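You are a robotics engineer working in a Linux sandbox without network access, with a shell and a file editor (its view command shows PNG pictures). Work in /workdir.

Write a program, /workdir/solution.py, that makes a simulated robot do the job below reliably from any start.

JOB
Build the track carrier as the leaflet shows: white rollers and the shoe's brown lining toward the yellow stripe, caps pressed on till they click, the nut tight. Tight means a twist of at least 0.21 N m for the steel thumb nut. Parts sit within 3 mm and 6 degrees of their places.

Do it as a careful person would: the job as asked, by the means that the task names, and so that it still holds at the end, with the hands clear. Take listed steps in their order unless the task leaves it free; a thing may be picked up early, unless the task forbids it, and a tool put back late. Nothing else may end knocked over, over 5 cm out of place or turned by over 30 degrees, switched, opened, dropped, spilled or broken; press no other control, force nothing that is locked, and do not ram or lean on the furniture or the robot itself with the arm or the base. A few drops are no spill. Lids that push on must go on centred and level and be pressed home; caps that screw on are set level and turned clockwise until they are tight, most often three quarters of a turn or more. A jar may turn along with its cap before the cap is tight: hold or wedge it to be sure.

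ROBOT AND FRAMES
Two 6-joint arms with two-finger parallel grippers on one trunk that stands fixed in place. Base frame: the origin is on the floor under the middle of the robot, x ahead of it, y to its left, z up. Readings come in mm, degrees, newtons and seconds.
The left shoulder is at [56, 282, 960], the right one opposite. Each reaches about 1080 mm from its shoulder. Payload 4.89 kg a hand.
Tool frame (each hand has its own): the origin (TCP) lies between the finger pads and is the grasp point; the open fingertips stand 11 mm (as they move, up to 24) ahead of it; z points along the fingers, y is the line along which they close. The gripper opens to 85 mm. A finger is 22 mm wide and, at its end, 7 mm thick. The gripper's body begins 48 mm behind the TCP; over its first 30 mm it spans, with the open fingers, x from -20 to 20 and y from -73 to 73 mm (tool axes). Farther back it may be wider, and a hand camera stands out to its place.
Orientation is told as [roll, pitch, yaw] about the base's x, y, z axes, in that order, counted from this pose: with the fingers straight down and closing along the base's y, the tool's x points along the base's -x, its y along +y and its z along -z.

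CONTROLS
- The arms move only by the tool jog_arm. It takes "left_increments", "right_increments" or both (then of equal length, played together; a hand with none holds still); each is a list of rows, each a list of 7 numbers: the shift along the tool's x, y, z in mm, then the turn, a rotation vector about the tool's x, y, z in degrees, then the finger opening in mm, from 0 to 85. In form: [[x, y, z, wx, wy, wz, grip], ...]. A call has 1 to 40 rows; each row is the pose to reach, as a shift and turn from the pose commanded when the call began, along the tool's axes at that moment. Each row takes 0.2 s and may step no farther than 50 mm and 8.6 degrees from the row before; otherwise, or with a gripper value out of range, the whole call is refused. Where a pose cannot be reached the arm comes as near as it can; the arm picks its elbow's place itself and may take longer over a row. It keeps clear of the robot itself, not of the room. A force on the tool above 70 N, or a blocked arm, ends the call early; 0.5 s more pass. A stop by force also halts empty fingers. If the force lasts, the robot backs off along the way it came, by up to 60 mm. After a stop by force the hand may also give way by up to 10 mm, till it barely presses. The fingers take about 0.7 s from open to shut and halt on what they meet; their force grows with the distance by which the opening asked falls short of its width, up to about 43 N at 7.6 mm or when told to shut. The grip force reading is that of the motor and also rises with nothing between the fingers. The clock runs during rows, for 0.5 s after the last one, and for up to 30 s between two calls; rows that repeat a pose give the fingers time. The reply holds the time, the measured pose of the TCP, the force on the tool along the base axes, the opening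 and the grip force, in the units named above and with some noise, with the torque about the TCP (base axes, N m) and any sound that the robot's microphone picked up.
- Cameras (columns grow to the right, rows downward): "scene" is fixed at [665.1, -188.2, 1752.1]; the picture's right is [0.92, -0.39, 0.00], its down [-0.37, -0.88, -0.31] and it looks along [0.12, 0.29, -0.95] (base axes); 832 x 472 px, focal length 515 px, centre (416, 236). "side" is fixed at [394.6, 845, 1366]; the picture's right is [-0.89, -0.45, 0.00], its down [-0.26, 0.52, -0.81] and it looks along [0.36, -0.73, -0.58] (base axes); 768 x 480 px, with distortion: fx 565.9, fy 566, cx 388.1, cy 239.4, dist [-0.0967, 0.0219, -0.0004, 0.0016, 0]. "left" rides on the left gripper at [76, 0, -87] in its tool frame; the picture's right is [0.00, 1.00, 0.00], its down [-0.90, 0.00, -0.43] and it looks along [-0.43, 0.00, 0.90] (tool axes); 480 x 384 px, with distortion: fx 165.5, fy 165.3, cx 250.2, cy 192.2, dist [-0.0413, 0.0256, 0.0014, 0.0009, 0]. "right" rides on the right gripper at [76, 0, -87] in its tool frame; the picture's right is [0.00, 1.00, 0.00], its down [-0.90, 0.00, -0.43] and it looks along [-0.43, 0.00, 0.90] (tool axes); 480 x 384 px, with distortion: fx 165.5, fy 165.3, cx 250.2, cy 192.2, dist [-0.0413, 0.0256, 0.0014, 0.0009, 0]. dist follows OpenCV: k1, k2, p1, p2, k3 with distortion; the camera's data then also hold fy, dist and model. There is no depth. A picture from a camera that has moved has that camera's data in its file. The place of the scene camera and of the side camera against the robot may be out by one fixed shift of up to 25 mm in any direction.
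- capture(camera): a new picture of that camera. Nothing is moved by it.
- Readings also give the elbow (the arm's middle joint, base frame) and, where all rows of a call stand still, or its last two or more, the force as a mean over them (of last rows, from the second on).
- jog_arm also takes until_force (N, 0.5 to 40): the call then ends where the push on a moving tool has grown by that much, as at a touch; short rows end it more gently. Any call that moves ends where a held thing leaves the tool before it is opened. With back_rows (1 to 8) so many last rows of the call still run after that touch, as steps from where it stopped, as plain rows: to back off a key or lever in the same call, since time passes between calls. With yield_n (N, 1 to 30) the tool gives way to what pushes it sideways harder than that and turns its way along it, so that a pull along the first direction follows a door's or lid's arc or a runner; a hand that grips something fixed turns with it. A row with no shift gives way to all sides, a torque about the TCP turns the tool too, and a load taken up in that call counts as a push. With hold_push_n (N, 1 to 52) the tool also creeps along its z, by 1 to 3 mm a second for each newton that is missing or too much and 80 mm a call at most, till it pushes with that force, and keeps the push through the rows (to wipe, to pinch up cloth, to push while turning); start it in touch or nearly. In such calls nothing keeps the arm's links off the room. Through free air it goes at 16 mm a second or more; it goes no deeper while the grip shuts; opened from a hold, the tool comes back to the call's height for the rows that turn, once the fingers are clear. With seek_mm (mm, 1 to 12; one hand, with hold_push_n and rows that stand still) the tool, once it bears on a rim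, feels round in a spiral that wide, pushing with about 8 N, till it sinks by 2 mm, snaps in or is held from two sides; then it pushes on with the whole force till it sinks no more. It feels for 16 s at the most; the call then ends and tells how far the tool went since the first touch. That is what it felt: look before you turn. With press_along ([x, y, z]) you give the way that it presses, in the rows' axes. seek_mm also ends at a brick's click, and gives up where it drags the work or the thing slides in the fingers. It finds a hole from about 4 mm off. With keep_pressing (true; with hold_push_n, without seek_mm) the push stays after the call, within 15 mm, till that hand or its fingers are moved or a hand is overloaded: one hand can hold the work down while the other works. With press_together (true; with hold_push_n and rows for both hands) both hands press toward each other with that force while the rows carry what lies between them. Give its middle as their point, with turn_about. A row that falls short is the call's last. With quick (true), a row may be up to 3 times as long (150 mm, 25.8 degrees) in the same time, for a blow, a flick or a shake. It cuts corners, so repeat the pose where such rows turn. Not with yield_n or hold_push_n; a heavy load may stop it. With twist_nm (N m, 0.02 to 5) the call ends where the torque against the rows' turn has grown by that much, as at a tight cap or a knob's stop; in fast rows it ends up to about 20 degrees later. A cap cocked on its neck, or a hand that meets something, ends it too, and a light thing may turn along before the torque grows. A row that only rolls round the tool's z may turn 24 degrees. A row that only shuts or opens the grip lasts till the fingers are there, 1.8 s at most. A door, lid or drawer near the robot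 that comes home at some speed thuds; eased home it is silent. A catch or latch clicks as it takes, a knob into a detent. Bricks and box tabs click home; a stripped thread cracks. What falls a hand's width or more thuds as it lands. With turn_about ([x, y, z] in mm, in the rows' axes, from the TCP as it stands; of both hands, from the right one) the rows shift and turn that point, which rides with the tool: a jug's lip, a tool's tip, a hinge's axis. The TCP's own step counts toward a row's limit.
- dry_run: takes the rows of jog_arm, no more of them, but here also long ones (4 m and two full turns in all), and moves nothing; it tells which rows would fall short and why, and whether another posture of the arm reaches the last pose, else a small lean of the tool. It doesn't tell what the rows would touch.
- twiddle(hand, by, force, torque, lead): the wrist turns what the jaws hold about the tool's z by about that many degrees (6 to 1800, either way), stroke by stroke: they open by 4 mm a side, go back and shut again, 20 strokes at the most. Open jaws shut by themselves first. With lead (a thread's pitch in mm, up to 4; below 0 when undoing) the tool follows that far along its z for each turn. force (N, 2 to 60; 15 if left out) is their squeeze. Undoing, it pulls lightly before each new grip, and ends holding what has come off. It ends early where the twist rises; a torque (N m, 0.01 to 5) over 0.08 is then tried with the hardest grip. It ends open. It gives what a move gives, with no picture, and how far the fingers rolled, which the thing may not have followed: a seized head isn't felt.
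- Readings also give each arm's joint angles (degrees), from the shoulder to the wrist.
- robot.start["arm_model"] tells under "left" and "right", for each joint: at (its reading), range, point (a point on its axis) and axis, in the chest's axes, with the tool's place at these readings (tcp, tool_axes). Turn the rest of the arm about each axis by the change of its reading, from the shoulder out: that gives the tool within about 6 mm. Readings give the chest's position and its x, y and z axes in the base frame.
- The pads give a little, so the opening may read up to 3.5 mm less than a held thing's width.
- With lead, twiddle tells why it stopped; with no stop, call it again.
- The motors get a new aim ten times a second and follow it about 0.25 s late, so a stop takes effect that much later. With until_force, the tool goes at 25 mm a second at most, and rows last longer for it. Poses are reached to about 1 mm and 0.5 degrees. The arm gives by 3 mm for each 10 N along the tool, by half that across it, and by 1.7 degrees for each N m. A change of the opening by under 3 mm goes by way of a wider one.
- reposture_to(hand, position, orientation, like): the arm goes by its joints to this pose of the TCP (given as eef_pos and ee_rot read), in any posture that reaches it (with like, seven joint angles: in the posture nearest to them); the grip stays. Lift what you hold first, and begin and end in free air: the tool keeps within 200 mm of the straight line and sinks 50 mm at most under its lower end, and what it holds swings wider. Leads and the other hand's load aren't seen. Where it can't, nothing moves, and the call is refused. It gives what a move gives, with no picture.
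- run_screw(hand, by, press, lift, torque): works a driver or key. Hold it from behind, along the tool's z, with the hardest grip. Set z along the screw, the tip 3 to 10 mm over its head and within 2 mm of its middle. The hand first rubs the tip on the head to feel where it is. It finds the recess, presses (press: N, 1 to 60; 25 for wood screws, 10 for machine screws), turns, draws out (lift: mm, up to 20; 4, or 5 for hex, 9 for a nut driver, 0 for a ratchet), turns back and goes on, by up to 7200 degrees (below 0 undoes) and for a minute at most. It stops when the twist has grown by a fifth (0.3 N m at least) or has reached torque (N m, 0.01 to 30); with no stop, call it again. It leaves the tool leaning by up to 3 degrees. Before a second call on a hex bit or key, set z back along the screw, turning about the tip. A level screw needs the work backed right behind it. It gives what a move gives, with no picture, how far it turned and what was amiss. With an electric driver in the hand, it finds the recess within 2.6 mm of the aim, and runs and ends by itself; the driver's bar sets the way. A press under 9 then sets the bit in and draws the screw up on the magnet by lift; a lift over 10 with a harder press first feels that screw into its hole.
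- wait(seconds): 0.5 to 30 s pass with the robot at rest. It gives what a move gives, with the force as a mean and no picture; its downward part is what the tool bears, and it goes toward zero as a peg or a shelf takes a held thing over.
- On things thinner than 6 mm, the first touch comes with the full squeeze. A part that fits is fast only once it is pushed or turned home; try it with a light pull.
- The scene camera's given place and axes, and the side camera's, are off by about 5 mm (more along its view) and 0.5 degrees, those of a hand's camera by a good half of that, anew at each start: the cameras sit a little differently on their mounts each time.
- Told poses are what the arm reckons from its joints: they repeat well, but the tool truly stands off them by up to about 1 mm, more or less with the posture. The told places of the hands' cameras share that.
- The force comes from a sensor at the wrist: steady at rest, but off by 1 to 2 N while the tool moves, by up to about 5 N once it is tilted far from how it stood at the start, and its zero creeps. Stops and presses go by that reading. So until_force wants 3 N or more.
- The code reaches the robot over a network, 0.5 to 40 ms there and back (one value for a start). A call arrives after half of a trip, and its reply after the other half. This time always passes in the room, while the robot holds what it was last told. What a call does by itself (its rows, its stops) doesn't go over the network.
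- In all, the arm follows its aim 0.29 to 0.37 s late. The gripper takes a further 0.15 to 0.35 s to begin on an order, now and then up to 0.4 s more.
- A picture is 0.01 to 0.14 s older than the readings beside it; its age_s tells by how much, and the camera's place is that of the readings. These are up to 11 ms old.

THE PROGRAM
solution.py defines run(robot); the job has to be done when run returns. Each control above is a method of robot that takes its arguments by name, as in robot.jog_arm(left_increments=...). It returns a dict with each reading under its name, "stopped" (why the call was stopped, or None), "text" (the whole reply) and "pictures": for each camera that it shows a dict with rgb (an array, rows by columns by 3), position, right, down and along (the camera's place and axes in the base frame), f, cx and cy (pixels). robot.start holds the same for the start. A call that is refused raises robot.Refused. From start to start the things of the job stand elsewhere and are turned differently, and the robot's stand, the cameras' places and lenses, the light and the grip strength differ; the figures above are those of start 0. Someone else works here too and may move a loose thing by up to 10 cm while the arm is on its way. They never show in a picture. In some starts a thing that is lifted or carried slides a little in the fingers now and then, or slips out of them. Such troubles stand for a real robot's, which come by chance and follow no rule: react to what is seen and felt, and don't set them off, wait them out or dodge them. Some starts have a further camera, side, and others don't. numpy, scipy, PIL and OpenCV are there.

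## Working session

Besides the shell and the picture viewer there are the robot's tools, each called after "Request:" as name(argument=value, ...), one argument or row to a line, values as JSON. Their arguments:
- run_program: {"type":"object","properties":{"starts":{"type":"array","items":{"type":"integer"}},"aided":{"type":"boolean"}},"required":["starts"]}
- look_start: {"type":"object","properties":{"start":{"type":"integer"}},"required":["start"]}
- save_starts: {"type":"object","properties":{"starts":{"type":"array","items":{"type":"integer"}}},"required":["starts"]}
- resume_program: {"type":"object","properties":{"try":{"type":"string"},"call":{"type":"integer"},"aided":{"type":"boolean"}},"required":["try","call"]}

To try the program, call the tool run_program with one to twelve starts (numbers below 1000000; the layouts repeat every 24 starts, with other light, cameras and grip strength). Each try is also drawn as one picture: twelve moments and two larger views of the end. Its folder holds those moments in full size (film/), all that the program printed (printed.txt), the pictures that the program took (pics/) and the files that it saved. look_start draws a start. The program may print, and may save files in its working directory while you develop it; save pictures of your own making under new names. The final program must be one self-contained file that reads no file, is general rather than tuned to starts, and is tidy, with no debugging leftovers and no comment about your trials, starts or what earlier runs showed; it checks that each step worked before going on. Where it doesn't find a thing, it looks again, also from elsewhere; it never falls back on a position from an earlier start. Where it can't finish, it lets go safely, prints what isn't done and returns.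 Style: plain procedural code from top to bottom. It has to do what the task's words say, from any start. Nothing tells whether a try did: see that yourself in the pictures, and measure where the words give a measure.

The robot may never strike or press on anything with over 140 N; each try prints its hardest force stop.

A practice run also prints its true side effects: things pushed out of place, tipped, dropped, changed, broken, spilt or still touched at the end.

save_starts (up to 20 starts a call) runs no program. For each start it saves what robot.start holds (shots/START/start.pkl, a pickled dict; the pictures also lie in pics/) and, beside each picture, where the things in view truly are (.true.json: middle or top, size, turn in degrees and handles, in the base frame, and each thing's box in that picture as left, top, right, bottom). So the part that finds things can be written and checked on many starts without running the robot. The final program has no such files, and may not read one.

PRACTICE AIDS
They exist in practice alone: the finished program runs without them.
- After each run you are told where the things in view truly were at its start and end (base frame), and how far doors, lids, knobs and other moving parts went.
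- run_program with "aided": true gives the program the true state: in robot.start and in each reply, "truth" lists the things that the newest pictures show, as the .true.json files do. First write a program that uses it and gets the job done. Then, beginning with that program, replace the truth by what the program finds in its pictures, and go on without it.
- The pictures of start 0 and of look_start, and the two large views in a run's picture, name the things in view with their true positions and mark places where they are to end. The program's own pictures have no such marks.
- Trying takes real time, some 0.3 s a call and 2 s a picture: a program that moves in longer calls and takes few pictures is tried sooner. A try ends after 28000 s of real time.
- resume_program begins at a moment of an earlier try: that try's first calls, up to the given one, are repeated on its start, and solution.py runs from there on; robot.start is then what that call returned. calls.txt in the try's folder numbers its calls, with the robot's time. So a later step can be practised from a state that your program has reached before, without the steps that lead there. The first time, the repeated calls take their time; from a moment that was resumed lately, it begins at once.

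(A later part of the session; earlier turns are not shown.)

```bash
cd /workdir/dev; cat p3_models.py
```

```text
# ---------------------------------------------------------------- the deck
# Its frame lies in the middle of the plate's top, with x along the plate and the stripe toward -y.

PLATE_TOP = BENCH + 14.2
PLATE = (107.5, 55.0)
STRIPE = -46.1
FAR_AXLES = [(-80.0, 34.0), (80.0, 34.0)]
STRIPE_AXLES = [(-80.0, -34.0), (80.0, -34.0)]
GUIDE_PINS = [(-35.0, 0.0), (35.0, 0.0)]
STUD = (0.0, 0.0)
PIN_HEIGHT = {**dict.fromkeys(FAR_AXLES + STRIPE_AXLES, 27.0), **dict.fromkeys(GUIDE_PINS, 36.0), STUD: 51.0}


def deck_frame(deck):
    return np.array(deck[:3]), turn(UP, deck[3])


def on_deck(spot, height=0.0):
    place, axes = deck_frame(state["deck"])
    return place + axes @ [spot[0], spot[1], height]


def rectangle(left, right, near, far, z):
    return np.array([(left, near, z), (right, near, z), (right, far, z), (left, far, z), (left, near, z)], float)


def deck_outlines(eye):
    """The stripe, and those edges of the plate that show against what lies beyond."""
    outlines = [polyline("yellow", rectangle(-54.9, 54.9, STRIPE - 5.9, STRIPE + 5.9, 0.0), 1.6)]
    corners = rectangle(-107.2, 107.2, -54.9, 55.2, -0.7)
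    edges = [(corners[0], corners[0] + [48, 0, 0]), (corners[1] - [48, 0, 0], corners[1]), *zip(corners[1:], corners[2:])]
    return outlines + [polyline("warm", [a, b], 3.5, 4.0) for a, b in edges if (eye - a) @ np.cross(unit(b - a), UP) < -4.0]


def outline_scores(view, outlines, place, axes, places):
    """For each of some places near the given one, the summed clearness of the outlines there; and their count."""
    total, count = np.zeros(len(places)), 0
    shifts = (project(view, places) - project(view, place))[:, None]
    for name, points, tangents in outlines((camera(view)[0] - place) @ axes):
        points, tangents = points @ axes.T + place, tangents @ axes.T
        seen = in_sight(view, points)
        if seen.any():
            pixels, normals = image_outline(view, points[seen], tangents[seen])
            total += np.tanh(np.maximum(step_across(view, name, pixels + shifts, normals, 1.3), -0.3)).sum(1)
            count += int(seen.sum())
    return total, count


def stripes(view):
    """The middles and the directions of the yellow patches that may be the deck's stripe."""
    rgb = view["rgb"]
    yellow = (np.minimum(rgb[..., 0], rgb[..., 1]) - rgb[..., 2]) / (rgb.sum(2) + 1.0) > 0.19
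    labels, count = ndimage.label(yellow)
    for label in 1 + np.flatnonzero(ndimage.sum(yellow, labels, range(1, count + 1)) > 60):
        spots = on_plane(view, np.argwhere(labels == label)[:, ::-1], PLATE_TOP)
        middle = spots.mean(0)
        along, across = np.linalg.svd(spots - middle, full_matrices=False)[2][:2]
        if 50 < np.ptp(spots @ along) < 130 and np.ptp(spots @ across) < 22 and 540 < middle[0] < 1080:
            yield from ((middle, bearing(along)), (middle, bearing(-along)))


def fit_deck(view, deck, slide):
    """Fits the deck's pose [x, y, z, yaw], starting from the best place within a slide along its length."""
    place, axes = deck_frame(deck)
    places = place + np.arange(-slide, slide + 1.0, 1.5)[:, None] * axes[:, 0]
    place = places[outline_scores(view, deck_outlines, place, axes, places)[0].argmax()]
    return fit_outlines([(view, deck_outlines, deck_frame)], [*place, deck[3]], [5, 5, 0, 3], (5, 3, 1.5))


def deck_evidence(view, deck):
    """How much of the deck's outline falls on edges in this view."""
    return outline_scores(view, deck_outlines, *deck_frame(deck), deck[None, :3])[0][0]


def spot_deck(views):
    """The deck's pose, on either side of a stripe, that has the most evidence in one of the views; and how well it fits."""
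    found = [(0.0, None, 0.0)]
    for view in views:
        for middle, yaw in stripes(view):
            deck, match = fit_deck(view, [*(middle - STRIPE * level(yaw + 90.0)), yaw], 30.0)
            mirrored = fit_deck(view, [*(deck[:3] + 2 * STRIPE * level(deck[3] + 90.0)), wrap(deck[3] + 180.0)], 0.0)
            found += [(deck_evidence(view, fit[0]), *fit) for fit in ((deck, match), mirrored)]
    return max(found, key=lambda entry: entry[0])[1:]


# ---------------------------------------------------------------- the hands' cameras

def finger_sight(view, ahead=lambda values: 0.0):
    """The far edges of the two pads, whose place in the tool's frame is known."""
    tip, y = fingertip(view["opening"]) - 1.2, view["opening"] / 2 + 0.08
    pads = [[(10, y, tip), (-11, y, tip), (-11, y, tip - 34)], [(-11, -y, tip - 34), (-11, -y, tip), (10, -y, tip)]]
    view["own"] = lambda eye: [polyline("-light", pad, 1.3) for pad in pads]
    return view, view["own"], lambda values: (view["tcp"] + ahead(values) * view["axes"][:, 2], view["axes"])


def mount_from_fingers(hand, views):
    """Measures how the camera sits on its mount from the pads, seen at different openings."""
    sights = [finger_sight(view) for view in views]
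    fits = [fit_outlines(sights, [x, y, 0, 0, 0, 0], [8, 8, 8, 0, 0, 0], (6, 3, 1.5), lambda values: values)
            for x in (-6, 0, 6) for y in (-4, 0, 4)]
    state[hand]["mount"], match = max(fits, key=lambda fit: fit[1])
    return match


def mount_from_deck(hand, views):
    """Refines the mount together with the deck's pose from views all round it. Returns how well they agree."""
    sights = [(view, deck_outlines, lambda values: deck_frame(values[6:10])) for view in views]
    sights += [finger_sight(view, lambda values: values[10]) for view in views]
    values, match = fit_outlines(sights, [*state[hand]["mount"], *state["deck"], 0.0],
                                 [3, 3, 3, 0.5, 0.5, 0.5, 5, 5, 0, 2, 2], (4, 2, 1.5), lambda values: values[:6])
    if match > 0.5:
        state[hand]["mount"], state["deck"] = values[:6], values[6:10]
    return match


# ---------------------------------------------------------------- the parts
# A part's frame lies in the middle of its bore, with z toward its top. The shoe's x runs along it, with the
# lining toward -y. Rims (radius, z) span the body; rings (channel, radius, z) show on the top and the bottom.
# The rim that lies in the part's own shade looks smaller than it is.

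GROOVED_RINGS = [("any", 19.7, 8.0), ("red", 12.0, 8.0), ("-red", 7.0, 8.0)]
WHITE_RINGS = [("any", 15.7, 8.0), ("-blue", 8.9, 8.0), ("-light", 4.5, 8.0)]
PARTS = {
    "grooved roller": {"width": 40.0, "height": 16.0, "colour": "any", "rims": [(20.0, -8.0), (20.0, 8.0)],
                       "top": GROOVED_RINGS, "bottom": GROOVED_RINGS},
    "white roller": {"width": 32.0, "height": 16.0, "colour": "any", "rims": [(16.0, -8.0), (16.0, 8.0)],
                     "top": WHITE_RINGS, "bottom": WHITE_RINGS},
    "cap": {"width": 16.6, "height": 14.0, "colour": "red", "rims": [(8.3, -7.0), (8.15, 3.7), (7.1, 7.0)],
            "top": [], "bottom": [], "shade": 0.5},
    "spring": {"width": 15.6, "height": 24.0, "colour": "green", "rims": [(7.2, -12.0), (7.6, 0.0), (7.2, 12.0)],
               "top": [("-light", 4.8, 12.0)], "bottom": [("-light", 4.8, 12.0)], "shade": 1.4},
    "shoe": {"width": 32.0, "height": 14.0},
    "nut": {"width": 28.0, "height": 14.0, "colour": "any", "rims": [(7.0, -7.0), (14.0, -3.0), (14.0, 7.0)],
            "top": [("any", 13.8, 7.0), ("-light", 4.0, 7.0)],
            "bottom": [("any", 13.8, 3.0), ("any", 7.0, 7.0), ("-light", 4.0, 7.0)]},
}
LEAST_MATCH = {"grooved roller": 0.33, "white roller": 0.33, "cap": 0.3, "spring": 0.18, "shoe": 0.38, "nut": 0.36}
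ONE_WAY_UP = ("cap", "nut")
# Tilts, and what is added to a round part's match for how likely it is to rest so.
LIKELY_TILTS = ([0, 0.1, 11, 13, 70, 89.9, 90, 90.1, 140, 145, 167, 169, 179.9, 180],
                [0.06, -1, -1, 0, 0, -0.1, 0.03, -1, -1, 0, 0, -1, -1, 0.05])
LINING = 4.0


def block(low, high):
    return np.array(list(itertools.product(*zip(low, high))), float)


def shoe_outlines(eye):
    """The black body's outline without the side that bears the lining, closer at the ends; and what shows of the lining."""
    name, points, tangents = silhouette("-light", block((-52, -14, -7), (52, 14, 7)), eye, 1.2)
    kept = (points[:, 1] > -13.0) & ((np.abs(tangents[:, 0]) < 0.9) | (np.arange(len(points)) % 3 == 0))
    lining = block((-48, -14 - LINING, -7), (48, -14, 7))
    lining = lining[(lining[:, 2] * eye[2] > 7.0 * 20.0) | ((lining[:, 1] < -14.0) & (eye[1] < -14.0 - LINING))]
    return [(name, points[kept], tangents[kept])] + ([silhouette("warm", lining, eye, 3.8)] if len(lining) else [])


def part_outlines(kind):
    """A function that gives the part's outlines for an eye in its frame."""
    model = PARTS[kind]

    def round_part(eye):
        facing = np.sign(eye[2])
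        steepness = (abs(eye[2]) - model["height"] / 2) / np.linalg.norm(eye)
        rings = model["top" if facing > 0 else "bottom"] if steepness > 0.3 else []
        outlines = [circle(name, radius, facing * z, int(14 + 1.5 * radius), facing) for name, radius, z in rings]
        if model["colour"] != "any" or not rings:
            shade = model.get("shade", 0.0) * (steepness > 0.3)
            rims = np.vstack([circle(None, radius - shade * (z * facing < 0), z, 24)[1] for radius, z in model["rims"]])
            outlines.append(silhouette(model["colour"], rims, eye, 1.5 + model["width"] / 32))
        return outlines

    return shoe_outlines if kind == "shoe" else round_part


def underside(kind, up):
    """How far a part reaches below its middle, where this direction of its frame points up."""
    model = PARTS[kind]
    rims = model.get("rims", [(model["width"] / 2, z * model["height"] / 2) for z in (-1, 1)])
    return max(radius * np.hypot(up[0], up[1]) - z * up[2] for radius, z in rims) + (kind == "shoe") * LINING / 2 * up[1]


def tilt(axes):
    return float(np.degrees(np.arccos(np.clip(axes[2, 2], -1.0, 1.0))))


def postures(kind, near, supports):
    """The ways that a part may rest near a point: its place, its axes, and how loose its height and its turn are."""
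    if kind == "shoe":
        resting = [(turn(UP, yaw), [0, 0, 0, 6.0]) for yaw in range(0, 360, 6)]
        resting += [(turn(UP, yaw) @ turn([1, 0, 0], angle), [0, 0, 0, 6.0]) for yaw in range(0, 180, 6) for angle in (-90, 90)]
        leaning = []
    else:
        resting = [(turn([1, 0, 0], angle), [0, 0, 0, 0]) for angle in ((0, 180) if kind in ONE_WAY_UP else (0,))]
        resting += [(turn(UP, yaw) @ turn([1, 0, 0], 90), [0, 0, 0, 10.0]) for yaw in range(0, 360, 20)]
        leaning = [(turn(UP, yaw) @ turn([1, 0, 0], angle), [2.0, 8.0, 8.0, 8.0]) for yaw in range(0, 360, 30)
                   for angle in (20, 42) + (157,) * (kind == "nut")]
    return [(np.array([near[0], near[1], z + underside(kind, axes[2])]), axes, loose)
            for ways, heights_below in ((resting, supports), (leaning, supports[:1])) for axes, loose in ways for z in heights_below]


def askew_shoe_postures(views, near):
    """The ways that a shoe may lie along the space that has its colours in all the views."""
    space = np.moveaxis(np.mgrid[-75:76:3, -75:76:3, 0:76:3], 0, -1) + [near[0], near[1], BENCH]
    seen = [in_sight(view, space) for view in views]
    colours = [named_colours(sample(view["rgb"], project(view, space))) for view in views]
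    solid = np.all([~shown | colour["dark"] | colour["brown"] for shown, colour in zip(seen, colours)], axis=0) & (sum(seen) > 1)
    solid = ndimage.binary_opening(solid)
    if solid.sum() < 100:
        return []
    labels, _ = ndimage.label(solid)
    points = space[labels == np.bincount(labels[solid]).argmax()]
    along = np.linalg.svd(points - points.mean(0), full_matrices=False)[2][0]
    turns = [[roll, -np.degrees(np.arcsin(way[2])), bearing(way)] for way in (along, -along) for roll in range(-90, 90, 15)]
    return [(points.mean(0) + lift * UP, axes, [4.0, 6.0, 6.0, 6.0])
            for axes in Rotation.from_euler("xyz", turns, degrees=True).as_matrix() for lift in (-5, 0, 5)]


def fit_part(kind, views, place, axes, spread, reaches=(4, 2, 1.5)):
    """Fits a part's place and turn, starting from the given ones."""
    def frame(values):
        return values[:3], turn(values[3:], 1.0) @ axes

    values, match = fit_outlines([(view, part_outlines(kind), frame) for view in views], [*place, 0, 0, 0], spread, reaches)
    return {"kind": kind, "place": values[:3], "axes": frame(values)[1], "match": match}


def openness(part, views, end):
    """Above zero where this end of a part shows a dark bore, below zero where it shows none, zero where it is not seen."""
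    votes = []
    for view in views:
        facing = unit(camera(view)[0] - part["place"]) @ part["axes"][:, 2] * end
        if facing > 0.3:
            face = np.vstack([circle(None, radius, 6.5 * end, 6 * radius)[1] for radius in (1, 3, 5)])
            light = sample(channel(view, "light"), project(view, part["place"] + face @ part["axes"].T))
            votes.append((facing, 0.78 - light.min() / max(np.percentile(light, 70), 0.1)))
    return max(votes)[1] if votes else 0.0


def lining_redness(part, views, side):
    """How red the strip along one side of the shoe's body is."""
    strip = polyline(None, [(-45.0, 16.0 * side, 6.0), (45.0, 16.0 * side, 6.0)], 3.0)[1] @ part["axes"].T + part["place"]
    colours = np.vstack([sample(view["rgb"], project(view, strip))[in_sight(view, strip)] for view in views])
    return float(np.median(colours[:, 0] / (colours.sum(1) + 20.0))) if len(colours) else 0.0


def best_fit(kind, views, ways):
    """Slides each posture to where most of its outline falls on edges, fits the best few, and returns the likeliest."""
    grid = np.array([(x, y, 0.0) for x, y in itertools.product(np.arange(-21.0, 21.1, 1.5), repeat=2) if np.hypot(x, y) < 21.1])
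    guesses = []
    for place, axes, loose in ways:
        totals, counts = zip(*(outline_scores(view, part_outlines(kind), place, axes, place + grid) for view in views))
        scores = sum(totals) / max(sum(counts), 30) * lies_free(place + grid)
        guesses.append((scores.max(), place + grid[scores.argmax()], axes, loose))
    guesses.sort(key=lambda guess: -guess[0])
    upright = [guess for guess in guesses[5:] if tilt(guess[2]) < 1.0][:1]
    fits = [fit_part(kind, views, place, axes, [4.0, 4.0, *loose]) for _, place, axes, loose in guesses[:5] + upright]
    if kind == "nut":
        for fit in fits:
            fit["match"] += 0.25 * (max(openness(fit, views, 1), openness(fit, views, -1)) - 0.35)
    part = max(fits, key=lambda fit: fit["match"] + (kind != "shoe") * np.interp(tilt(fit["axes"]), *LIKELY_TILTS))
    if kind == "cap" and openness(part, views, 1) > openness(part, views, -1):
        part["axes"] = part["axes"] @ turn([1, 0, 0], 180)
    if kind == "shoe" and tilt(part["axes"]) < 60.0 and lining_redness(part, views, 1) > lining_redness(part, views, -1):
        part = fit_part(kind, views, part["place"], part["axes"] @ turn(UP, 180), [4.0, 4.0, 0, 0, 0, 3.0])
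    return part


def recognise(kind, views, near, supports):
    """The pose in which a part of this kind near the given point best explains the views."""
    part = best_fit(kind, views, postures(kind, near, supports))
    ways = askew_shoe_postures(views, near) if kind == "shoe" and part["match"] < 0.46 else []
    askew = best_fit(kind, views, ways) if ways else part
    return askew if askew["match"] > part["match"] + 0.14 else part
```

```bash
cd /workdir/dev; cat p4_finding.py
```

```text
# ---------------------------------------------------------------- the map of the bench

CELL = 2.5
MAP_CORNER = np.array([500.0, -640.0])
MAP = np.stack(np.meshgrid(np.arange(500.0, 1180.0, CELL), np.arange(-640.0, 760.0, CELL), indexing="ij"), -1)
# What each part looks like from above: rings (colour, from radius, to radius, how much of the ring has that colour).
PATTERNS = {
    "grooved roller": [("orange", 8, 11, 1.0), ("orange", 16, 20, 0.0), ("plain", 15, 18, 1.0)],
    "white roller": [("white", 11, 14, 1.0), ("white", 11, 14, 1.0), ("white", 0, 7, 0.0), ("plain", 0, 9, 1.0)],
    "cap": [("crimson", 0, 7, 1.0), ("crimson", 20, 24, 0.0)],
    "spring": [("green", 0, 8, 1.0), ("green", 24, 28, 0.0)],
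    "shoe": [("black", 0, 12, 1.0), ("black", 38, 50, 0.2), ("black", 60, 68, 0.0)],
    "nut": [("grey", 6, 11, 1.0), ("grey", 19, 24, 0.0), ("grey", 19, 24, 0.0), ("white", 0, 11, 0.0)],
}


def cell_of(points):
    index = np.rint((np.asarray(points)[..., :2] - MAP_CORNER) / CELL).astype(int)
    return tuple(np.moveaxis(np.clip(index, 0, np.array(MAP.shape[:2]) - 1), -1, 0))


def named_colours(rgb):
    light = rgb.mean(-1)
    red, green, blue = np.moveaxis(rgb / (3 * light[..., None] + 1.0), -1, 0)
    warmth = red - blue
    hue = (green - blue) / np.maximum(warmth, 0.01)
    neutral = (np.abs(warmth + 0.01) < 0.055) & (np.abs(green - 0.333) < 0.025)
    return {"bench": (np.abs(warmth + 0.12) < 0.06) & (np.abs(green - 0.33) < 0.025) & (light > 55) & (light < 215),
            "orange": (warmth > 0.1) & (hue > 0.0) & (hue < 0.36), "crimson": (warmth > 0.16) & (hue < 0.0),
            "green": (green > 0.38) & (red < 0.31), "plain": (red < 0.44) & (green < 0.39), "black": light < 58,
            "dark": (light < 76) & (green < 0.38), "brown": (warmth > 0.18) & (hue > 0.25) & (hue < 0.47),
            "white": neutral & (light > 150), "grey": neutral & (light > 50) & (light < 145)}


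def from_above(view, z):
    """The cells of the map that the picture shows well, and their colours if it is laid onto the map at this height."""
    eye = camera(view)[0]
    seen = apart(MAP, eye) < 1.35 * (eye[2] - z)
    points = np.column_stack([MAP[seen], np.full(seen.sum(), z)])
    pixels = np.zeros(MAP.shape)
    pixels[seen] = project(view, points)
    seen[seen] = in_sight(view, points)
    return seen, named_colours(sample(cv2.GaussianBlur(view["rgb"], (0, 0), 0.7), pixels))


def colour_share(part, view):
    """For a cap or a spring: how much of it shows its colour in this view."""
    body = np.vstack([circle(None, 3.0, -share * PARTS[part["kind"]]["height"], 8)[1] for share in (0.15, 0.3)])
    colours = named_colours(sample(view["rgb"], project(view, part["place"] + body @ part["axes"].T)))
    return float(colours[PATTERNS[part["kind"]][0][0]].mean())


def look(hand):
    """Takes a picture, and keeps count of how often in a row each cell has shown something other than bare bench."""
    view = picture_from(hand)
    seen, colours = from_above(view, BENCH)
    state["covered"][seen] = np.where(colours["bench"][seen], 0, state["covered"][seen] + 1)
    return view


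def bare_bench():
    return ndimage.binary_opening(state["covered"] < 2, np.ones((2, 2)))


def backdrop():
    """How far each cell lies inside what stands at the back of the bench, such as the leaflet; zero elsewhere."""
    covered = ~bare_bench() if state["deck"] is None else ~bare_bench() & ~over_plate(MAP, 6.0)
    covered = ndimage.maximum_filter(ndimage.minimum_filter(covered, 17), 17)
    labels, _ = ndimage.label(covered & (MAP[..., 0] > 945.0))
    return np.isin(labels, labels[-4][labels[-4] > 0]) * ndimage.distance_transform_edt(covered) * CELL


def work_area():
    """The cells of the bench that lie within reach, in front of what stands at its back."""
    cells = np.argwhere(ndimage.binary_opening(bare_bench(), np.ones((16, 16))))[:, ::-1].astype(np.int32)
    area = np.zeros(MAP.shape[:2], np.uint8)
    if len(cells):
        cv2.fillConvexPoly(area, cv2.convexHull(cells), 1)
    span = np.minimum(*(apart(MAP, shoulder) for shoulder in SHOULDER.values()))
    return ndimage.binary_erosion((area > 0) & (backdrop() == 0) & (span < 1045.0), iterations=3)


def likeness(kind, colours):
    """How much the surroundings of each cell look like a part of this kind, from 0 to 1."""
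    score = np.ones(MAP.shape[:2], np.float32)
    for colour, inner, outer, share in PATTERNS[kind]:
        steps = np.arange(-int(outer / CELL), int(outer / CELL) + 1) * CELL
        distance = np.hypot(*np.meshgrid(steps, steps))
        ring = ((distance >= inner) & (distance <= outer)).astype(np.float32)
        found = cv2.filter2D(colours[colour].astype(np.float32), -1, ring / ring.sum())
        score *= np.minimum(found / share, 1.0) if share else 1.0 - found
    return score


def spot_parts(views, kinds, height=15.0):
    """The places that look like parts at this height over the bench, the likeliest first."""
    maps = [from_above(view, BENCH + height) for view in views]
    count = sum(ndimage.minimum_filter(seen, 9).astype(float) for seen, _ in maps)
    area = work_area()
    found = []
    for kind in kinds:
        total = sum(ndimage.maximum_filter(likeness(kind, colours) * seen, 5) * ndimage.minimum_filter(seen, 9)
                    for seen, colours in maps)
        score = ndimage.gaussian_filter(total / np.maximum(count, 1.0), 1.2)
        peaks = (score == ndimage.maximum_filter(score, 15 if kind != "shoe" else 41)) & (score > 0.15) & area
        found += [{"kind": kind, "place": np.array([*place, BENCH + 8.0]), "likeness": float(value)}
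                  for place, value in zip(MAP[peaks], score[peaks])]
    return sorted(found, key=lambda thing: -thing["likeness"])


# ---------------------------------------------------------------- room for the hand

SEAT = {"grooved roller": 2.8, "white roller": 2.8, "cap": 19.3, "spring": 0.0, "shoe": 24.0, "nut": 38.0}
STEPS = ([("grooved roller", spot) for spot in FAR_AXLES] + [("white roller", spot) for spot in STRIPE_AXLES]
         + [("cap", spot) for spot in FAR_AXLES + STRIPE_AXLES] + [("spring", spot) for spot in GUIDE_PINS]
         + [("shoe", STUD), ("nut", STUD)])


def in_deck_frame(points):
    place, axes = deck_frame(state["deck"])
    return (points[..., :2] - place[:2]) @ axes[:2, :2]


def over_plate(points, margin=0.0):
    return (np.abs(in_deck_frame(points)) < np.add(PLATE, margin)).all(-1)


def mounted_parts(points, margin=0.0):
    """For each part that is on the deck: which of these points of the deck's frame lie over it, and its top's height."""
    return [((np.abs(points - [0.0, -LINING / 2]) < np.add([52.0, 16.0], margin)).all(-1) if kind == "shoe"
             else apart(points, spot) < PARTS[kind]["width"] / 2 + margin, SEAT[kind] + PARTS[kind]["height"])
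            for kind, spot in state["done"]]


def heights(part=None, pin=None, widths=(3, 7)):
    """How high things stand on the map, leaving out a part or a pin: widened to a few cells, and to more."""
    covered = ~bare_bench()
    tops = BENCH + 8.0 * covered + np.minimum(1.75 * backdrop(), 270.0)
    own = np.zeros_like(covered)
    if part is not None:
        local = np.abs((MAP - part["place"][:2]) @ turn(UP, bearing(part["axes"][:, 0]))[:2, :2])
        own = ((local < [57.0, 23.0]).all(-1) if part["kind"] == "shoe"
               else np.linalg.norm(local, axis=-1) < np.hypot(PARTS[part["kind"]]["width"] / 2, 9.0) + 2.0)
        tops[own] = np.minimum(tops[own], foot(part))
    for thing in state["loose"]:
        if thing["likeness"] > 0.35 and (part is None or apart(thing["place"], part["place"]) > 15.0):
            radius = 58.0 if thing["kind"] == "shoe" else PARTS[thing["kind"]]["width"] / 2 + 3.0
            near = covered & (apart(MAP, thing["place"]) < radius) & ~own
            tops[near] = np.maximum(tops[near], BENCH + 8.0 + PARTS[thing["kind"]]["height"])
    if state["deck"] is not None:
        cells = in_deck_frame(MAP)
        blocks = [(over_plate(MAP), 0.0)] + mounted_parts(cells)
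        blocks += [(apart(cells, spot) < 6.0, height) for spot, height in PIN_HEIGHT.items() if spot != pin]
        for block, height in blocks:
            tops[block] = np.maximum(tops[block], PLATE_TOP + height)
    return [ndimage.maximum_filter(tops, size) for size in widths]


def foot(part):
    return part["place"][2] - underside(part["kind"], part["axes"][2])


def hand_points(width, opening):
    """Points on the fingers as they close from this opening to this width, on the gripper's body and on its camera."""
    fingers = [(x, side * (opening / 2 + out), fingertip(width) - back) for x in (-11, -4, 4, 11) for side in (-1, 1)
               for back, out in ((0, 1), (0, 7), (9, 11), (11, 2), (20, 5), (20, 17), (36, 14), (36, 30))]
    links = [(x, y, -48.0) for x in (-20, 20) for y in np.linspace(-73, 73, 15)]
    body = [(45 * np.cos(a), 45 * np.sin(a), z) for a in np.linspace(0, 2 * np.pi, 24) for z in (-78, -100, -125, -150, -180)]
    lens = [(x, y, z) for x, z in ((60, -66), (78, -72), (98, -84), (100, -110)) for y in (-24, -12, 0, 12, 24)]
    return np.array(fingers + links + body + lens, float)


def intrusions(pose, points, maps):
    """How deep the hand would stand in things, on each of the maps; below zero it is clear."""
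    points = points @ tool_axes(*pose[3:]).T + pose[:3]
    return [float(np.max(tops[cell_of(points)] - points[:, 2])) for tops in maps]


# ---------------------------------------------------------------- looking round

# Each place for a look over the bench is (x, y, lean).
SURVEY = {"right": [(700, -290, 0), (840, -310, 0), (950, -290, 20), (950, -40, 20), (840, -70, 0), (700, -40, 0)],
          "left": [(700, 470, 0), (840, 500, 0), (950, 470, 20), (950, 210, 20), (840, 180, 0), (700, 210, 0)]}
MOST_SURVEYS = 14


def view_of(hand, point, yaw, outward=0.0, sideways=0.0, lean=None, height=832.0, grip=None):
    """Takes a picture of a point along a ray that slopes outward and sideways by these angles."""
    make_room_for(hand)
    for slope in range(0, 31, 5) if lean is None else [lean]:
        offset = tool_axes(yaw, slope) @ CAMERA_PLACE
        ray = np.tan(np.radians(max(outward, slope))) * level(yaw) + np.tan(np.radians(sideways)) * level(yaw + 90) - UP
        pose = np.array([*(point - ray * (height + offset[2] - point[2]) - offset), yaw, slope, 0.0])
        if reachable(hand, pose):
            break
    pose[1] = min(pose[1], state["bench_end"] - 30.0)
    pose, maps, points = pulled_in(hand, pose), heights(), hand_points(0.0, OPEN)
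    while intrusions(pose, points, maps)[1] > -2.0 and pose[2] < 950.0:
        pose = pulled_in(hand, shifted(pose, 8.0 * UP))
    travel(hand, pose, grip)
    return look(hand)


def measure_camera(hand):
    """Measures how the hand's camera sits, over another background if the pads do not show well."""
    make_room_for(hand)
    for x, y, lean in SURVEY[hand]:
        views = []
        for opening in (30.0, OPEN):
            move(hand, pulled_in(hand, np.array([x, y, 930.0, 0.0, lean, 0.0])), grip=opening, hold=4)
            views.append(picture_from(hand))
        if mount_from_fingers(hand, views) > 0.45:
            return


def survey():
    """Looks over the whole bench, each time from other places, and notes the deck and what may be parts."""
    dx, dy, yaw = [(0, 0, 0), (-50, 60, 20), (-20, -60, -20)][state["surveys"] % 3]
    state["surveys"] += 1
    views = []
    for hand in ("right", "left"):
        make_room_for(hand)
        for x, y, lean in SURVEY[hand]:
            travel(hand, pulled_in(hand, np.array([x + dx, y + dy, 930.0, yaw, lean, 0.0])), grip=OPEN)
            views.append(look(hand))
    deck, match = spot_deck(views)
    if match > 0.4:
        state["deck"] = deck
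    state["loose"] = off_the_deck(spot_parts(views, list(PARTS)))
    state["bench_end"] = MAP[work_area()][:, 1].max(initial=SHOULDER["left"][1])
    return match > 0.4


def off_the_deck(things):
    """Marks down the things that may just be the deck's own pins, or parts that are on them already."""
    for thing in things if state["deck"] is not None else []:
        taken = [spot for kind, spot in state["done"] if kind == thing["kind"]] + list(PIN_HEIGHT) * (thing["kind"] == "nut")
        if any(apart(on_deck(spot), thing["place"]) < 32.0 for spot in taken):
            thing["likeness"] *= 0.33
    return things


def measure_deck():
    """Looks at the deck from all round, which gives its pose and the left camera's exact place."""
    middle = on_deck(STUD)
    views = [view_of("left", middle, heading("left", middle) + yaw, outward, lean=lean, height=845.0, grip=opening)
             for yaw, outward, lean, opening in ((-130, 20, None, OPEN), (-60, 20, None, 30.0), (0, 40, 25.0, 30.0),
                                                 (60, 20, None, OPEN), (130, 20, None, OPEN))]
    return follow_deck(views[-1]) is not None and mount_from_deck("left", views) > 0.5


def bulk(kind, middle, yaw):
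    """Balls that cover an upright part."""
    radius = np.hypot(PARTS[kind]["width"], PARTS[kind]["height"]) / 2
    return [(middle + x * level(yaw), radius) for x in (np.linspace(-40.0, 40.0, 7) if kind == "shoe" else [0.0])]


def past_the_shoe(view, hidden=()):
    """The view without what the mounted shoe hides in it, nor what these further balls hide."""
    shoe = bulk("shoe", on_deck(STUD, SEAT["shoe"] + 7.0), state["deck"][3]) * (("shoe", STUD) in state["done"])
    return dict(view, hidden=[*hidden, *shoe])


def better_deck(view, known, other):
    """Of two fits of the deck: the known one, unless the other fits and has more evidence."""
    return other if other[1] > 0.33 and deck_evidence(view, other[0]) > deck_evidence(view, known[0]) + 3.0 else known


def follow_deck(view, hidden=()):
    """Brings the deck's pose up to date from a view of it. Returns how far it has moved, or None if it is not seen."""
    view = past_the_shoe(view, hidden)
    fit = better_deck(view, fit_deck(view, state["deck"], 0.0), spot_deck([view]))
    deck, match = better_deck(view, fit, fit_deck(view, fit[0], 60.0))
    if match < 0.33:
        return None
    moved = apart(deck, state["deck"]) + 1.5 * abs(wrap(deck[3] - state["deck"][3]))
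    state["deck"] = deck
    return moved


def supports_at(point):
    """The heights of the surfaces on which a part at this point may stand."""
    ring = bare_bench()[cell_of(point + circle(None, 27.0, 0.0, 36)[1])].mean()
    supports = [BENCH] * bool(ring > 0.15) + [BENCH + 8.0] * bool(ring < 0.8)
    if over_plate(point, 5.0):
        supports = supports[:-1] + [PLATE_TOP]
        supports += [PLATE_TOP + SEAT[kind] + PARTS[kind]["height"] for kind, spot in state["done"] if kind not in ("cap", "spring")
                     and apart(point, on_deck(spot)) < (55.0 if kind == "shoe" else 24.0)]
    return supports


def forget(point):
    state["loose"] = [thing for thing in state["loose"] if apart(thing["place"], point) > 18.0]


def remember(kind, point):
    forget(point)
    state["loose"].append({"kind": kind, "place": np.array(point), "likeness": 1.1})


def lies_free(places):
    """Which of these middles of parts lie clear of the parts on the deck, and so are not one of those."""
    free = np.ones(places.shape[:-1], bool)
    for over, top in mounted_parts(in_deck_frame(places), 5.0):
        free &= ~over | (places[..., 2] > PLATE_TOP + top + 3.0)
    return free


def likeliest(parts):
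    """The best of these fits that may be a loose part, or None. Much on the deck looks a little like the nut."""
    parts = [part for part in parts if part and lies_free(part["place"])
             and not (part["kind"] == "nut" and over_plate(part["place"]) and part["match"] < 0.42)]
    return max(parts, key=lambda part: part["match"], default=None)


def examine(thing, off):
    """Looks at a thing from three sides. Returns the part that fits it best, or None if there is none or it is gone."""
    kind, point = thing["kind"], thing["place"]
    spans = {hand: apart(point, SHOULDER[hand]) for hand in SHOULDER}
    hand = "left" if spans["left"] < max(spans["right"], 950.0) else "right"
    yaw = heading(hand, point) + off
    state["loose"] = [other for other in state["loose"] if other is not thing]
    outward, sideways, height = (20.0, 28.0, 865.0) if kind == "shoe" else (0.0, 40.0, 832.0)
    views = [view_of(hand, point, yaw, outward, sideways, height=height, grip=OPEN)]
    near = [(seen["likeness"] - apart(seen["place"], point) / 300.0, seen["place"])
            for seen in off_the_deck(spot_parts(views, [kind]))]
    score, nearest = max(near, key=lambda seen: seen[0], default=(0.0, point))
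    point = nearest if score > 0.25 else point
    views += [view_of(hand, point, yaw, *slopes, height=height) for slopes in ((33.0, 0.0), (outward, -sideways))]
    places = []
    for raised, within in [(15.0, 25.0)] + [(32.0, 45.0), (50.0, 60.0)] * bool(over_plate(point, 30.0)):
        spotted = [seen["place"] for seen in spot_parts(views, [kind], raised)]
        for aim in (point, thing["place"]):
            near = [place for place in spotted if apart(place, aim) < within][:1]
            places += [place for place in near if all(apart(place, other) > 6.0 for other in places)]
    return likeliest(recognise(kind, [past_the_shoe(view) for view in views], place, supports_at(place)) for place in places)


def search_deck(kind, off):
    """Tries a part's outline all over the deck, where it may not stand out by its colour. Returns the part, or None."""
    middle = on_deck(STUD)
    views = [past_the_shoe(view_of("left", middle, heading("left", middle) + yaw + off, 15.0, height=860.0, grip=OPEN))
             for yaw in (-90, 0, 90)]
    points = [on_deck(spot) for spot in itertools.product(range(-105, 106, 30), range(-45, 46, 30))]
    return likeliest(recognise(kind, views, point, supports_at(point)) for point in points)


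def find(kind):
    """Finds a loose part of this kind, first any that lies on the deck.

    Where it finds none, it looks over the bench again and from other sides; in the end it takes the best doubtful one.
    """
    best, sure = None, LEAST_MATCH[kind]
    for least, trust, off in ((0.4, 1.0, 0.0), (0.25, 1.0, 0.0), (0.15, 0.9, 45.0), (0.15, 0.75, -45.0)):
        things = [thing for thing in state["loose"] if thing["kind"] == kind and thing["likeness"] > least]
        things.sort(key=lambda thing: -thing["likeness"] * (1 + over_plate(thing["place"], 20.0)))
        for thing in things[:6]:
            part = examine(thing, off)
            if part and 0.65 * sure < part["match"] < sure:
                part = likeliest([part, examine(part, off + (-70.0 if off > 0 else 70.0))])
            best = likeliest([best, part])
            if best and best["match"] > sure:
                break
        if kind == "nut" and not (best and best["match"] > sure):
            best = likeliest([best, search_deck(kind, off)])
        if best and best["match"] > trust * sure:
            remember(kind, best["place"])
            return best
        if state["surveys"] < MOST_SURVEYS:
            survey()
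    return None
```

```bash
cd /workdir/dev; cat p5_planning.py
```

```text
# ---------------------------------------------------------------- choosing a grasp
# A grasp holds the hand, its pose when it takes the part, the part's place in the tool's frame (offset),
# and the yaw and lean with which the part is to be put on or down.

LEANS = (-56.0, 32.0)
PAD_ABOVE_FOOT = {"grooved roller": 2.0, "white roller": 2.0, "cap": 1.8, "spring": 7.0, "shoe": 2.0, "nut": 3.0}
BLOCKED = 100.0


def lengthwise(part):
    return bearing(part["axes"][:, 0 if part["kind"] == "shoe" else 2])


def slant(part, yaw):
    """The lean that would set the tool along the part's axis."""
    axis = np.cross(part["axes"][:, 0], level(yaw + 90.0)) if part["kind"] == "shoe" else part["axes"][:, 2]
    angle = np.degrees(np.arctan2(-axis @ level(yaw), axis[2]))
    return float(angle) if part["kind"] in ONE_WAY_UP else float(wrap(2 * angle) / 2)


def pad_depth(kind, lean):
    """How far the pads' lowest corner lies below the TCP."""
    return 11.0 * abs(np.sin(np.radians(lean))) + fingertip(PARTS[kind]["width"]) * np.cos(np.radians(lean))


def place_in_hand(kind, lean, part_slant, rise_above_pads, put_lean):
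    """Where the pads get most of a part: its offset, the length that they hold, and its height when let go."""
    model, xs = PARTS[kind], np.arange(-12.0, 12.1, 0.5)
    sin, cos = np.sin(np.radians([lean, put_lean, lean - part_slant])), np.cos(np.radians([lean, put_lean, lean - part_slant]))
    zs = (pad_depth(kind, lean) - rise_above_pads - xs * sin[0]) / cos[0]
    along = np.arange(-model["height"] / 2, 3.0 if kind == "nut" else model["height"] / 2, 0.25)
    grip = np.clip((11.0 - np.abs(xs[:, None] + along * sin[2])) / 5.0, 0.0, 1.0)
    held = 0.25 * (grip * (zs[:, None] + along * cos[2] < fingertip(model["width"]) - 0.3)).sum(1)
    put_slant = np.radians(part_slant + put_lean - lean)
    resting = underside(kind, [np.sin(put_slant), 0.0, np.cos(put_slant)])
    height = np.maximum(pad_depth(kind, put_lean) + 1.2 - xs * sin[1] - zs * cos[1], resting)
    best = np.argmax(held - 0.7 * (height - resting) - 0.1 * np.abs(xs))
    return np.array([xs[best], 0.0, zs[best]]), held[best], height[best]


def pose_holding(point, offset, yaw, lean):
    return np.array([*(point - tool_axes(yaw, lean) @ offset), yaw, lean, 0.0])


def pose_cost(hand, pose, points, maps):
    """How awkward a pose is; BLOCKED or more where the hand would meet something, infinite where it cannot get there."""
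    if not (reachable(hand, pose) and reachable(hand, at_height(pose, TRAVEL))):
        return np.inf
    close, wide = intrusions(pose, points, maps)
    hindered = sum(np.abs(pose - other).max() < 20.0 for other in state["hindered"])
    return ((BLOCKED + 10.0 * close) * (close > -0.2) + 1.5 * np.clip(wide + 0.5, 0.0, 8.0) + 35.0 * hindered
            + 3.0 * ((pose[3] - heading(hand, pose)) / 90.0) ** 2)


def yaws_for(hand, point, only=None, period=360.0):
    """The yaws that the wrist can take over a point: all of them, or those that repeat a given one."""
    way = heading(hand, point)
    yaws = way + np.arange(-150.0, 151.0, 12.0) if only is None else only + period * np.arange(-4, 5)
    return [yaw for yaw in yaws if abs(yaw - way) < 160.0]


def grip_yaws(hand, part, askew, endwise):
    """The yaws at which the fingers can close on a part: each with its angle off square, and the width that they meet."""
    kind, model = part["kind"], PARTS[part["kind"]]
    if kind != "shoe" and abs(tilt(part["axes"]) - 90.0) > 89.0:
        return [(yaw, 0.0, model["width"]) for yaw in yaws_for(hand, part["place"])]
    ways = [(lengthwise(part), model["width"])]
    if endwise and kind != "shoe" and abs(tilt(part["axes"]) - 90.0) < 15.0:
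        ways.append((lengthwise(part) + 90.0, model["height"]))
    return [(yaw, abs(off), width) for square, width in ways for off in askew
            for yaw in yaws_for(hand, part["place"], square + off, 180.0)]


def ways_to_take(hand, part, leans, put_leans, askew=(0.0,), cramped=False):
    """The grasps that this hand can make, each with its cost. In a cramped place it may grip high up, off the middle or endwise."""
    kind = part["kind"]
    maps = heights(part, widths=(1, 5) if cramped else (3, 7))
    lowest = foot(part) + (PAD_ABOVE_FOOT[kind] if tilt(part["axes"]) < 1.0 else 1.5)
    floors = [lowest] + [BENCH + 9.2] * bool(lowest < BENCH + 9.0) + [lowest + 4.0, lowest + 9.0] * cramped
    slides = [0.0] + ([-40.0, -20.0, 20.0, 40.0] if kind == "shoe" else [-6.0, 6.0]) * cramped
    for (yaw, off, width), lean, floor in itertools.product(grip_yaws(hand, part, askew, cramped), leans, floors):
        opening = min(OPEN, width + (7.0 if cramped else 11.0) + off * (0.8 if kind == "shoe" else 0.3))
        points = hand_points(width, opening)
        along = (part["axes"][:, 0] if kind == "shoe" else level(yaw)) @ tool_axes(yaw, lean)
        endwise = width != PARTS[kind]["width"]
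        part_slant = 90.0 if endwise else slant(part, yaw)
        for (put_lean, extra), slide in itertools.product([(lean, 70.0)] if endwise else put_leans(lean, part_slant), slides):
            offset, held, height = place_in_hand(kind, lean, part_slant, part["place"][2] - floor, put_lean)
            offset += slide * along
            if kind == "shoe":
                offset[1] += LINING / 2 * part["axes"][:, 1] @ level(yaw + 90.0)
            pose = pose_holding(part["place"], offset, yaw, lean)
            cost = pose_cost(hand, pose, points, maps) if held > 3.0 else np.inf
            if np.isfinite(cost) and (kind == "shoe" or slide == 0.0 or abs(offset[0]) < 8.5):
                cost += extra + 0.6 * off + 4.0 * max(0.0, 9.0 - held) + 0.05 * abs(lean) + 15.0 * abs(slide) / max(*slides, 1.0)
                yield {"hand": hand, "kind": kind, "pose": pose, "offset": offset, "width": width, "opening": opening,
                       "height": height, "put_lean": put_lean, "part_yaw": lengthwise(part) - yaw, "cost": cost}


def way_onto_deck(grasp, spot, maps):
    """The cost and the yaw of the best pose in which this grasp puts the part on its pin."""
    kind, width = grasp["kind"], PARTS[grasp["kind"]]["width"]
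    point = on_deck(spot, SEAT[kind] + PARTS[kind]["height"] / 2)
    only = state["deck"][3] - 180.0 * np.round(grasp["part_yaw"] / 180.0) if kind == "shoe" else None
    points = hand_points(width, width + 9.0)
    return min(((pose_cost("left", pose_holding(point, grasp["offset"], yaw, grasp["put_lean"]), points, maps), yaw)
                for yaw in yaws_for("left", point, only)), default=(np.inf, 0.0))


def mounting_leans(kind):
    return [0.0] if kind == "nut" else [0.0, 5.0, 10.0, 15.0, 20.0, 25.0, -10.0, -20.0]


def room_on_deck(kind, spot):
    """Whether the left hand can get at this pin with a part of this kind, where the deck now lies."""
    maps = heights(pin=spot)
    for lean, part_yaw in itertools.product(mounting_leans(kind), (0.0, 180.0)):
        offset = place_in_hand(kind, lean, 0.0, PARTS[kind]["height"] / 2 - PAD_ABOVE_FOOT[kind], lean)[0]
        if way_onto_deck({"kind": kind, "offset": offset, "put_lean": lean, "part_yaw": part_yaw}, spot, maps)[0] < BLOCKED:
            return True
    return False


def plan_mounting(part, spot):
    """The best grasp with which the left hand takes an upright part and puts it on its pin, or None."""
    if tilt(part["axes"]) > 1.0:
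        return None
    maps, best, onto = heights(pin=spot), None, {}
    for grasp in ways_to_take("left", part, mounting_leans(part["kind"]), lambda lean, _: [(lean, 0.25 * abs(lean))]):
        key = (grasp["put_lean"], *np.round(grasp["offset"]))
        onto[key] = onto.get(key) or way_onto_deck(grasp, spot, maps)
        grasp["cost"] += onto[key][0]
        grasp["put_yaw"] = onto[key][1]
        if grasp["cost"] < (best["cost"] if best else BLOCKED):
            best = grasp
    return best


def free_places(kind, part=None):
    """Clear places on the bench that the left hand reaches with its fingers straight down, each with its cost."""
    room = ndimage.distance_transform_edt(bare_bench() & work_area() & (heights(part)[0] < BENCH + 9.0)) * CELL
    need = 62.0 if kind == "shoe" else PARTS[kind]["width"] / 2 + 22.0
    span = apart(MAP, SHOULDER["left"])
    merit = np.where((room > 0.8 * need) & (span < 880.0), np.minimum(room - need, 25.0) - np.maximum(span - 780.0, 0.0) / 8, -np.inf)
    places = []
    while np.isfinite(merit.max()) and len(places) < 16:
        cell = np.unravel_index(merit.argmax(), merit.shape)
        places.append((np.array([*MAP[cell], BENCH]), 0.4 * (25.0 - merit[cell])))
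        merit[apart(MAP, MAP[cell]) < 70.0] = -np.inf
    return places


def way_onto_bench(grasp, places, maps):
    """The cost, the yaw and the place of the best pose in which this grasp puts the part down."""
    hand, width = grasp["hand"], grasp["width"]
    points, ways = hand_points(width, width + 11.0), [(np.inf, 0.0, UP)]
    for place, cost in places:
        for yaw in yaws_for(hand, place)[::2]:
            pose = pose_holding(place + grasp["height"] * UP, grasp["offset"], yaw, grasp["put_lean"])
            reversed_shoe = grasp["kind"] == "shoe" and abs(wrap(yaw + grasp["part_yaw"] - state["deck"][3])) > 110.0
            ways.append((cost + pose_cost(hand, pose, points, maps) + 30.0 * reversed_shoe
                         + apart(place, grasp["pose"]) / 60.0, yaw, place))
    return min(ways, key=lambda way: way[0])


def righting_leans(lean, part_slant):
    """The leans with which a part may be put down, each with a cost for what it leaves undone."""
    if abs(part_slant) > 135.0:
        wanted = [(lean - 90.0, 0.0), (lean + 90.0, 0.0)]
    else:
        wanted = [(lean - part_slant, 0.0)]
    wanted += [(lean, 70.0)] * bool(abs(part_slant) > 80.0)
    within = [(float(np.clip(ideal, *LEANS)), ideal, cost) for ideal, cost in wanted]
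    return [(put, cost + 0.7 * abs(put - ideal) + 0.05 * abs(put)) for put, ideal, cost in within if abs(put - ideal) < 14.0]


def plan_moving(part, cramped):
    """The best grasp with which either hand puts the part down at a clear place, turned upright or halfway there."""
    grasps = [grasp for hand in SHOULDER for grasp in ways_to_take(
        hand, part, np.arange(LEANS[0], LEANS[1] + 1.0, 8.0), righting_leans, (0.0, -12.0, 12.0, -25.0, 25.0), cramped)]
    places, maps, best = free_places(part["kind"], part), heights(part), None
    for hand in SHOULDER:
        tried = []
        for grasp in sorted((grasp for grasp in grasps if grasp["hand"] == hand), key=lambda grasp: grasp["cost"]):
            if len(tried) == 5 or (best and grasp["cost"] > best["cost"]):
                break
            if all(abs(grasp["put_lean"] - other) > 3.0 for other in tried):
                tried.append(grasp["put_lean"])
                cost, grasp["put_yaw"], grasp["place"] = way_onto_bench(grasp, places, maps)
                grasp["cost"] += cost
                if grasp["cost"] < (best["cost"] if best else BLOCKED * (4.0 if cramped else 1.0)):
                    best = grasp
    return best


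def plan_pulling():
    """A pose in which a hand grips the stud, and the shift that draws the deck over clear bench toward the left arm."""
    stud = on_deck(STUD, PIN_HEIGHT[STUD] - 5.0)
    inward = bearing(SHOULDER["left"] - stud)
    beside = ~over_plate(MAP, 10.0) & ~bare_bench()
    shifts = [22.0 * level(inward + off) for off in (0, 20, -20, 40, -40, 60, -60)]
    shift = min(shifts, key=lambda shift: np.sum(beside & over_plate(MAP - shift[:2])))
    maps, points = heights(pin=STUD), hand_points(8.0, 24.0)
    poses = [(hand, pose_holding(stud, [0.0, 0.0, pad_depth("cap", lean) - 5.0], yaw, lean))
             for hand in SHOULDER for yaw in yaws_for(hand, stud) for lean in (0.0, 10.0, 20.0, 30.0)]
    cost, hand, pose = min(((pose_cost(hand, pose, points, maps) + 0.3 * pose[4], hand, pose) for hand, pose in poses
                            if reachable(hand, shifted(pose, shift))), key=lambda way: way[0], default=(np.inf, None, None))
    return (hand, pose, shift) if cost < BLOCKED else None
```

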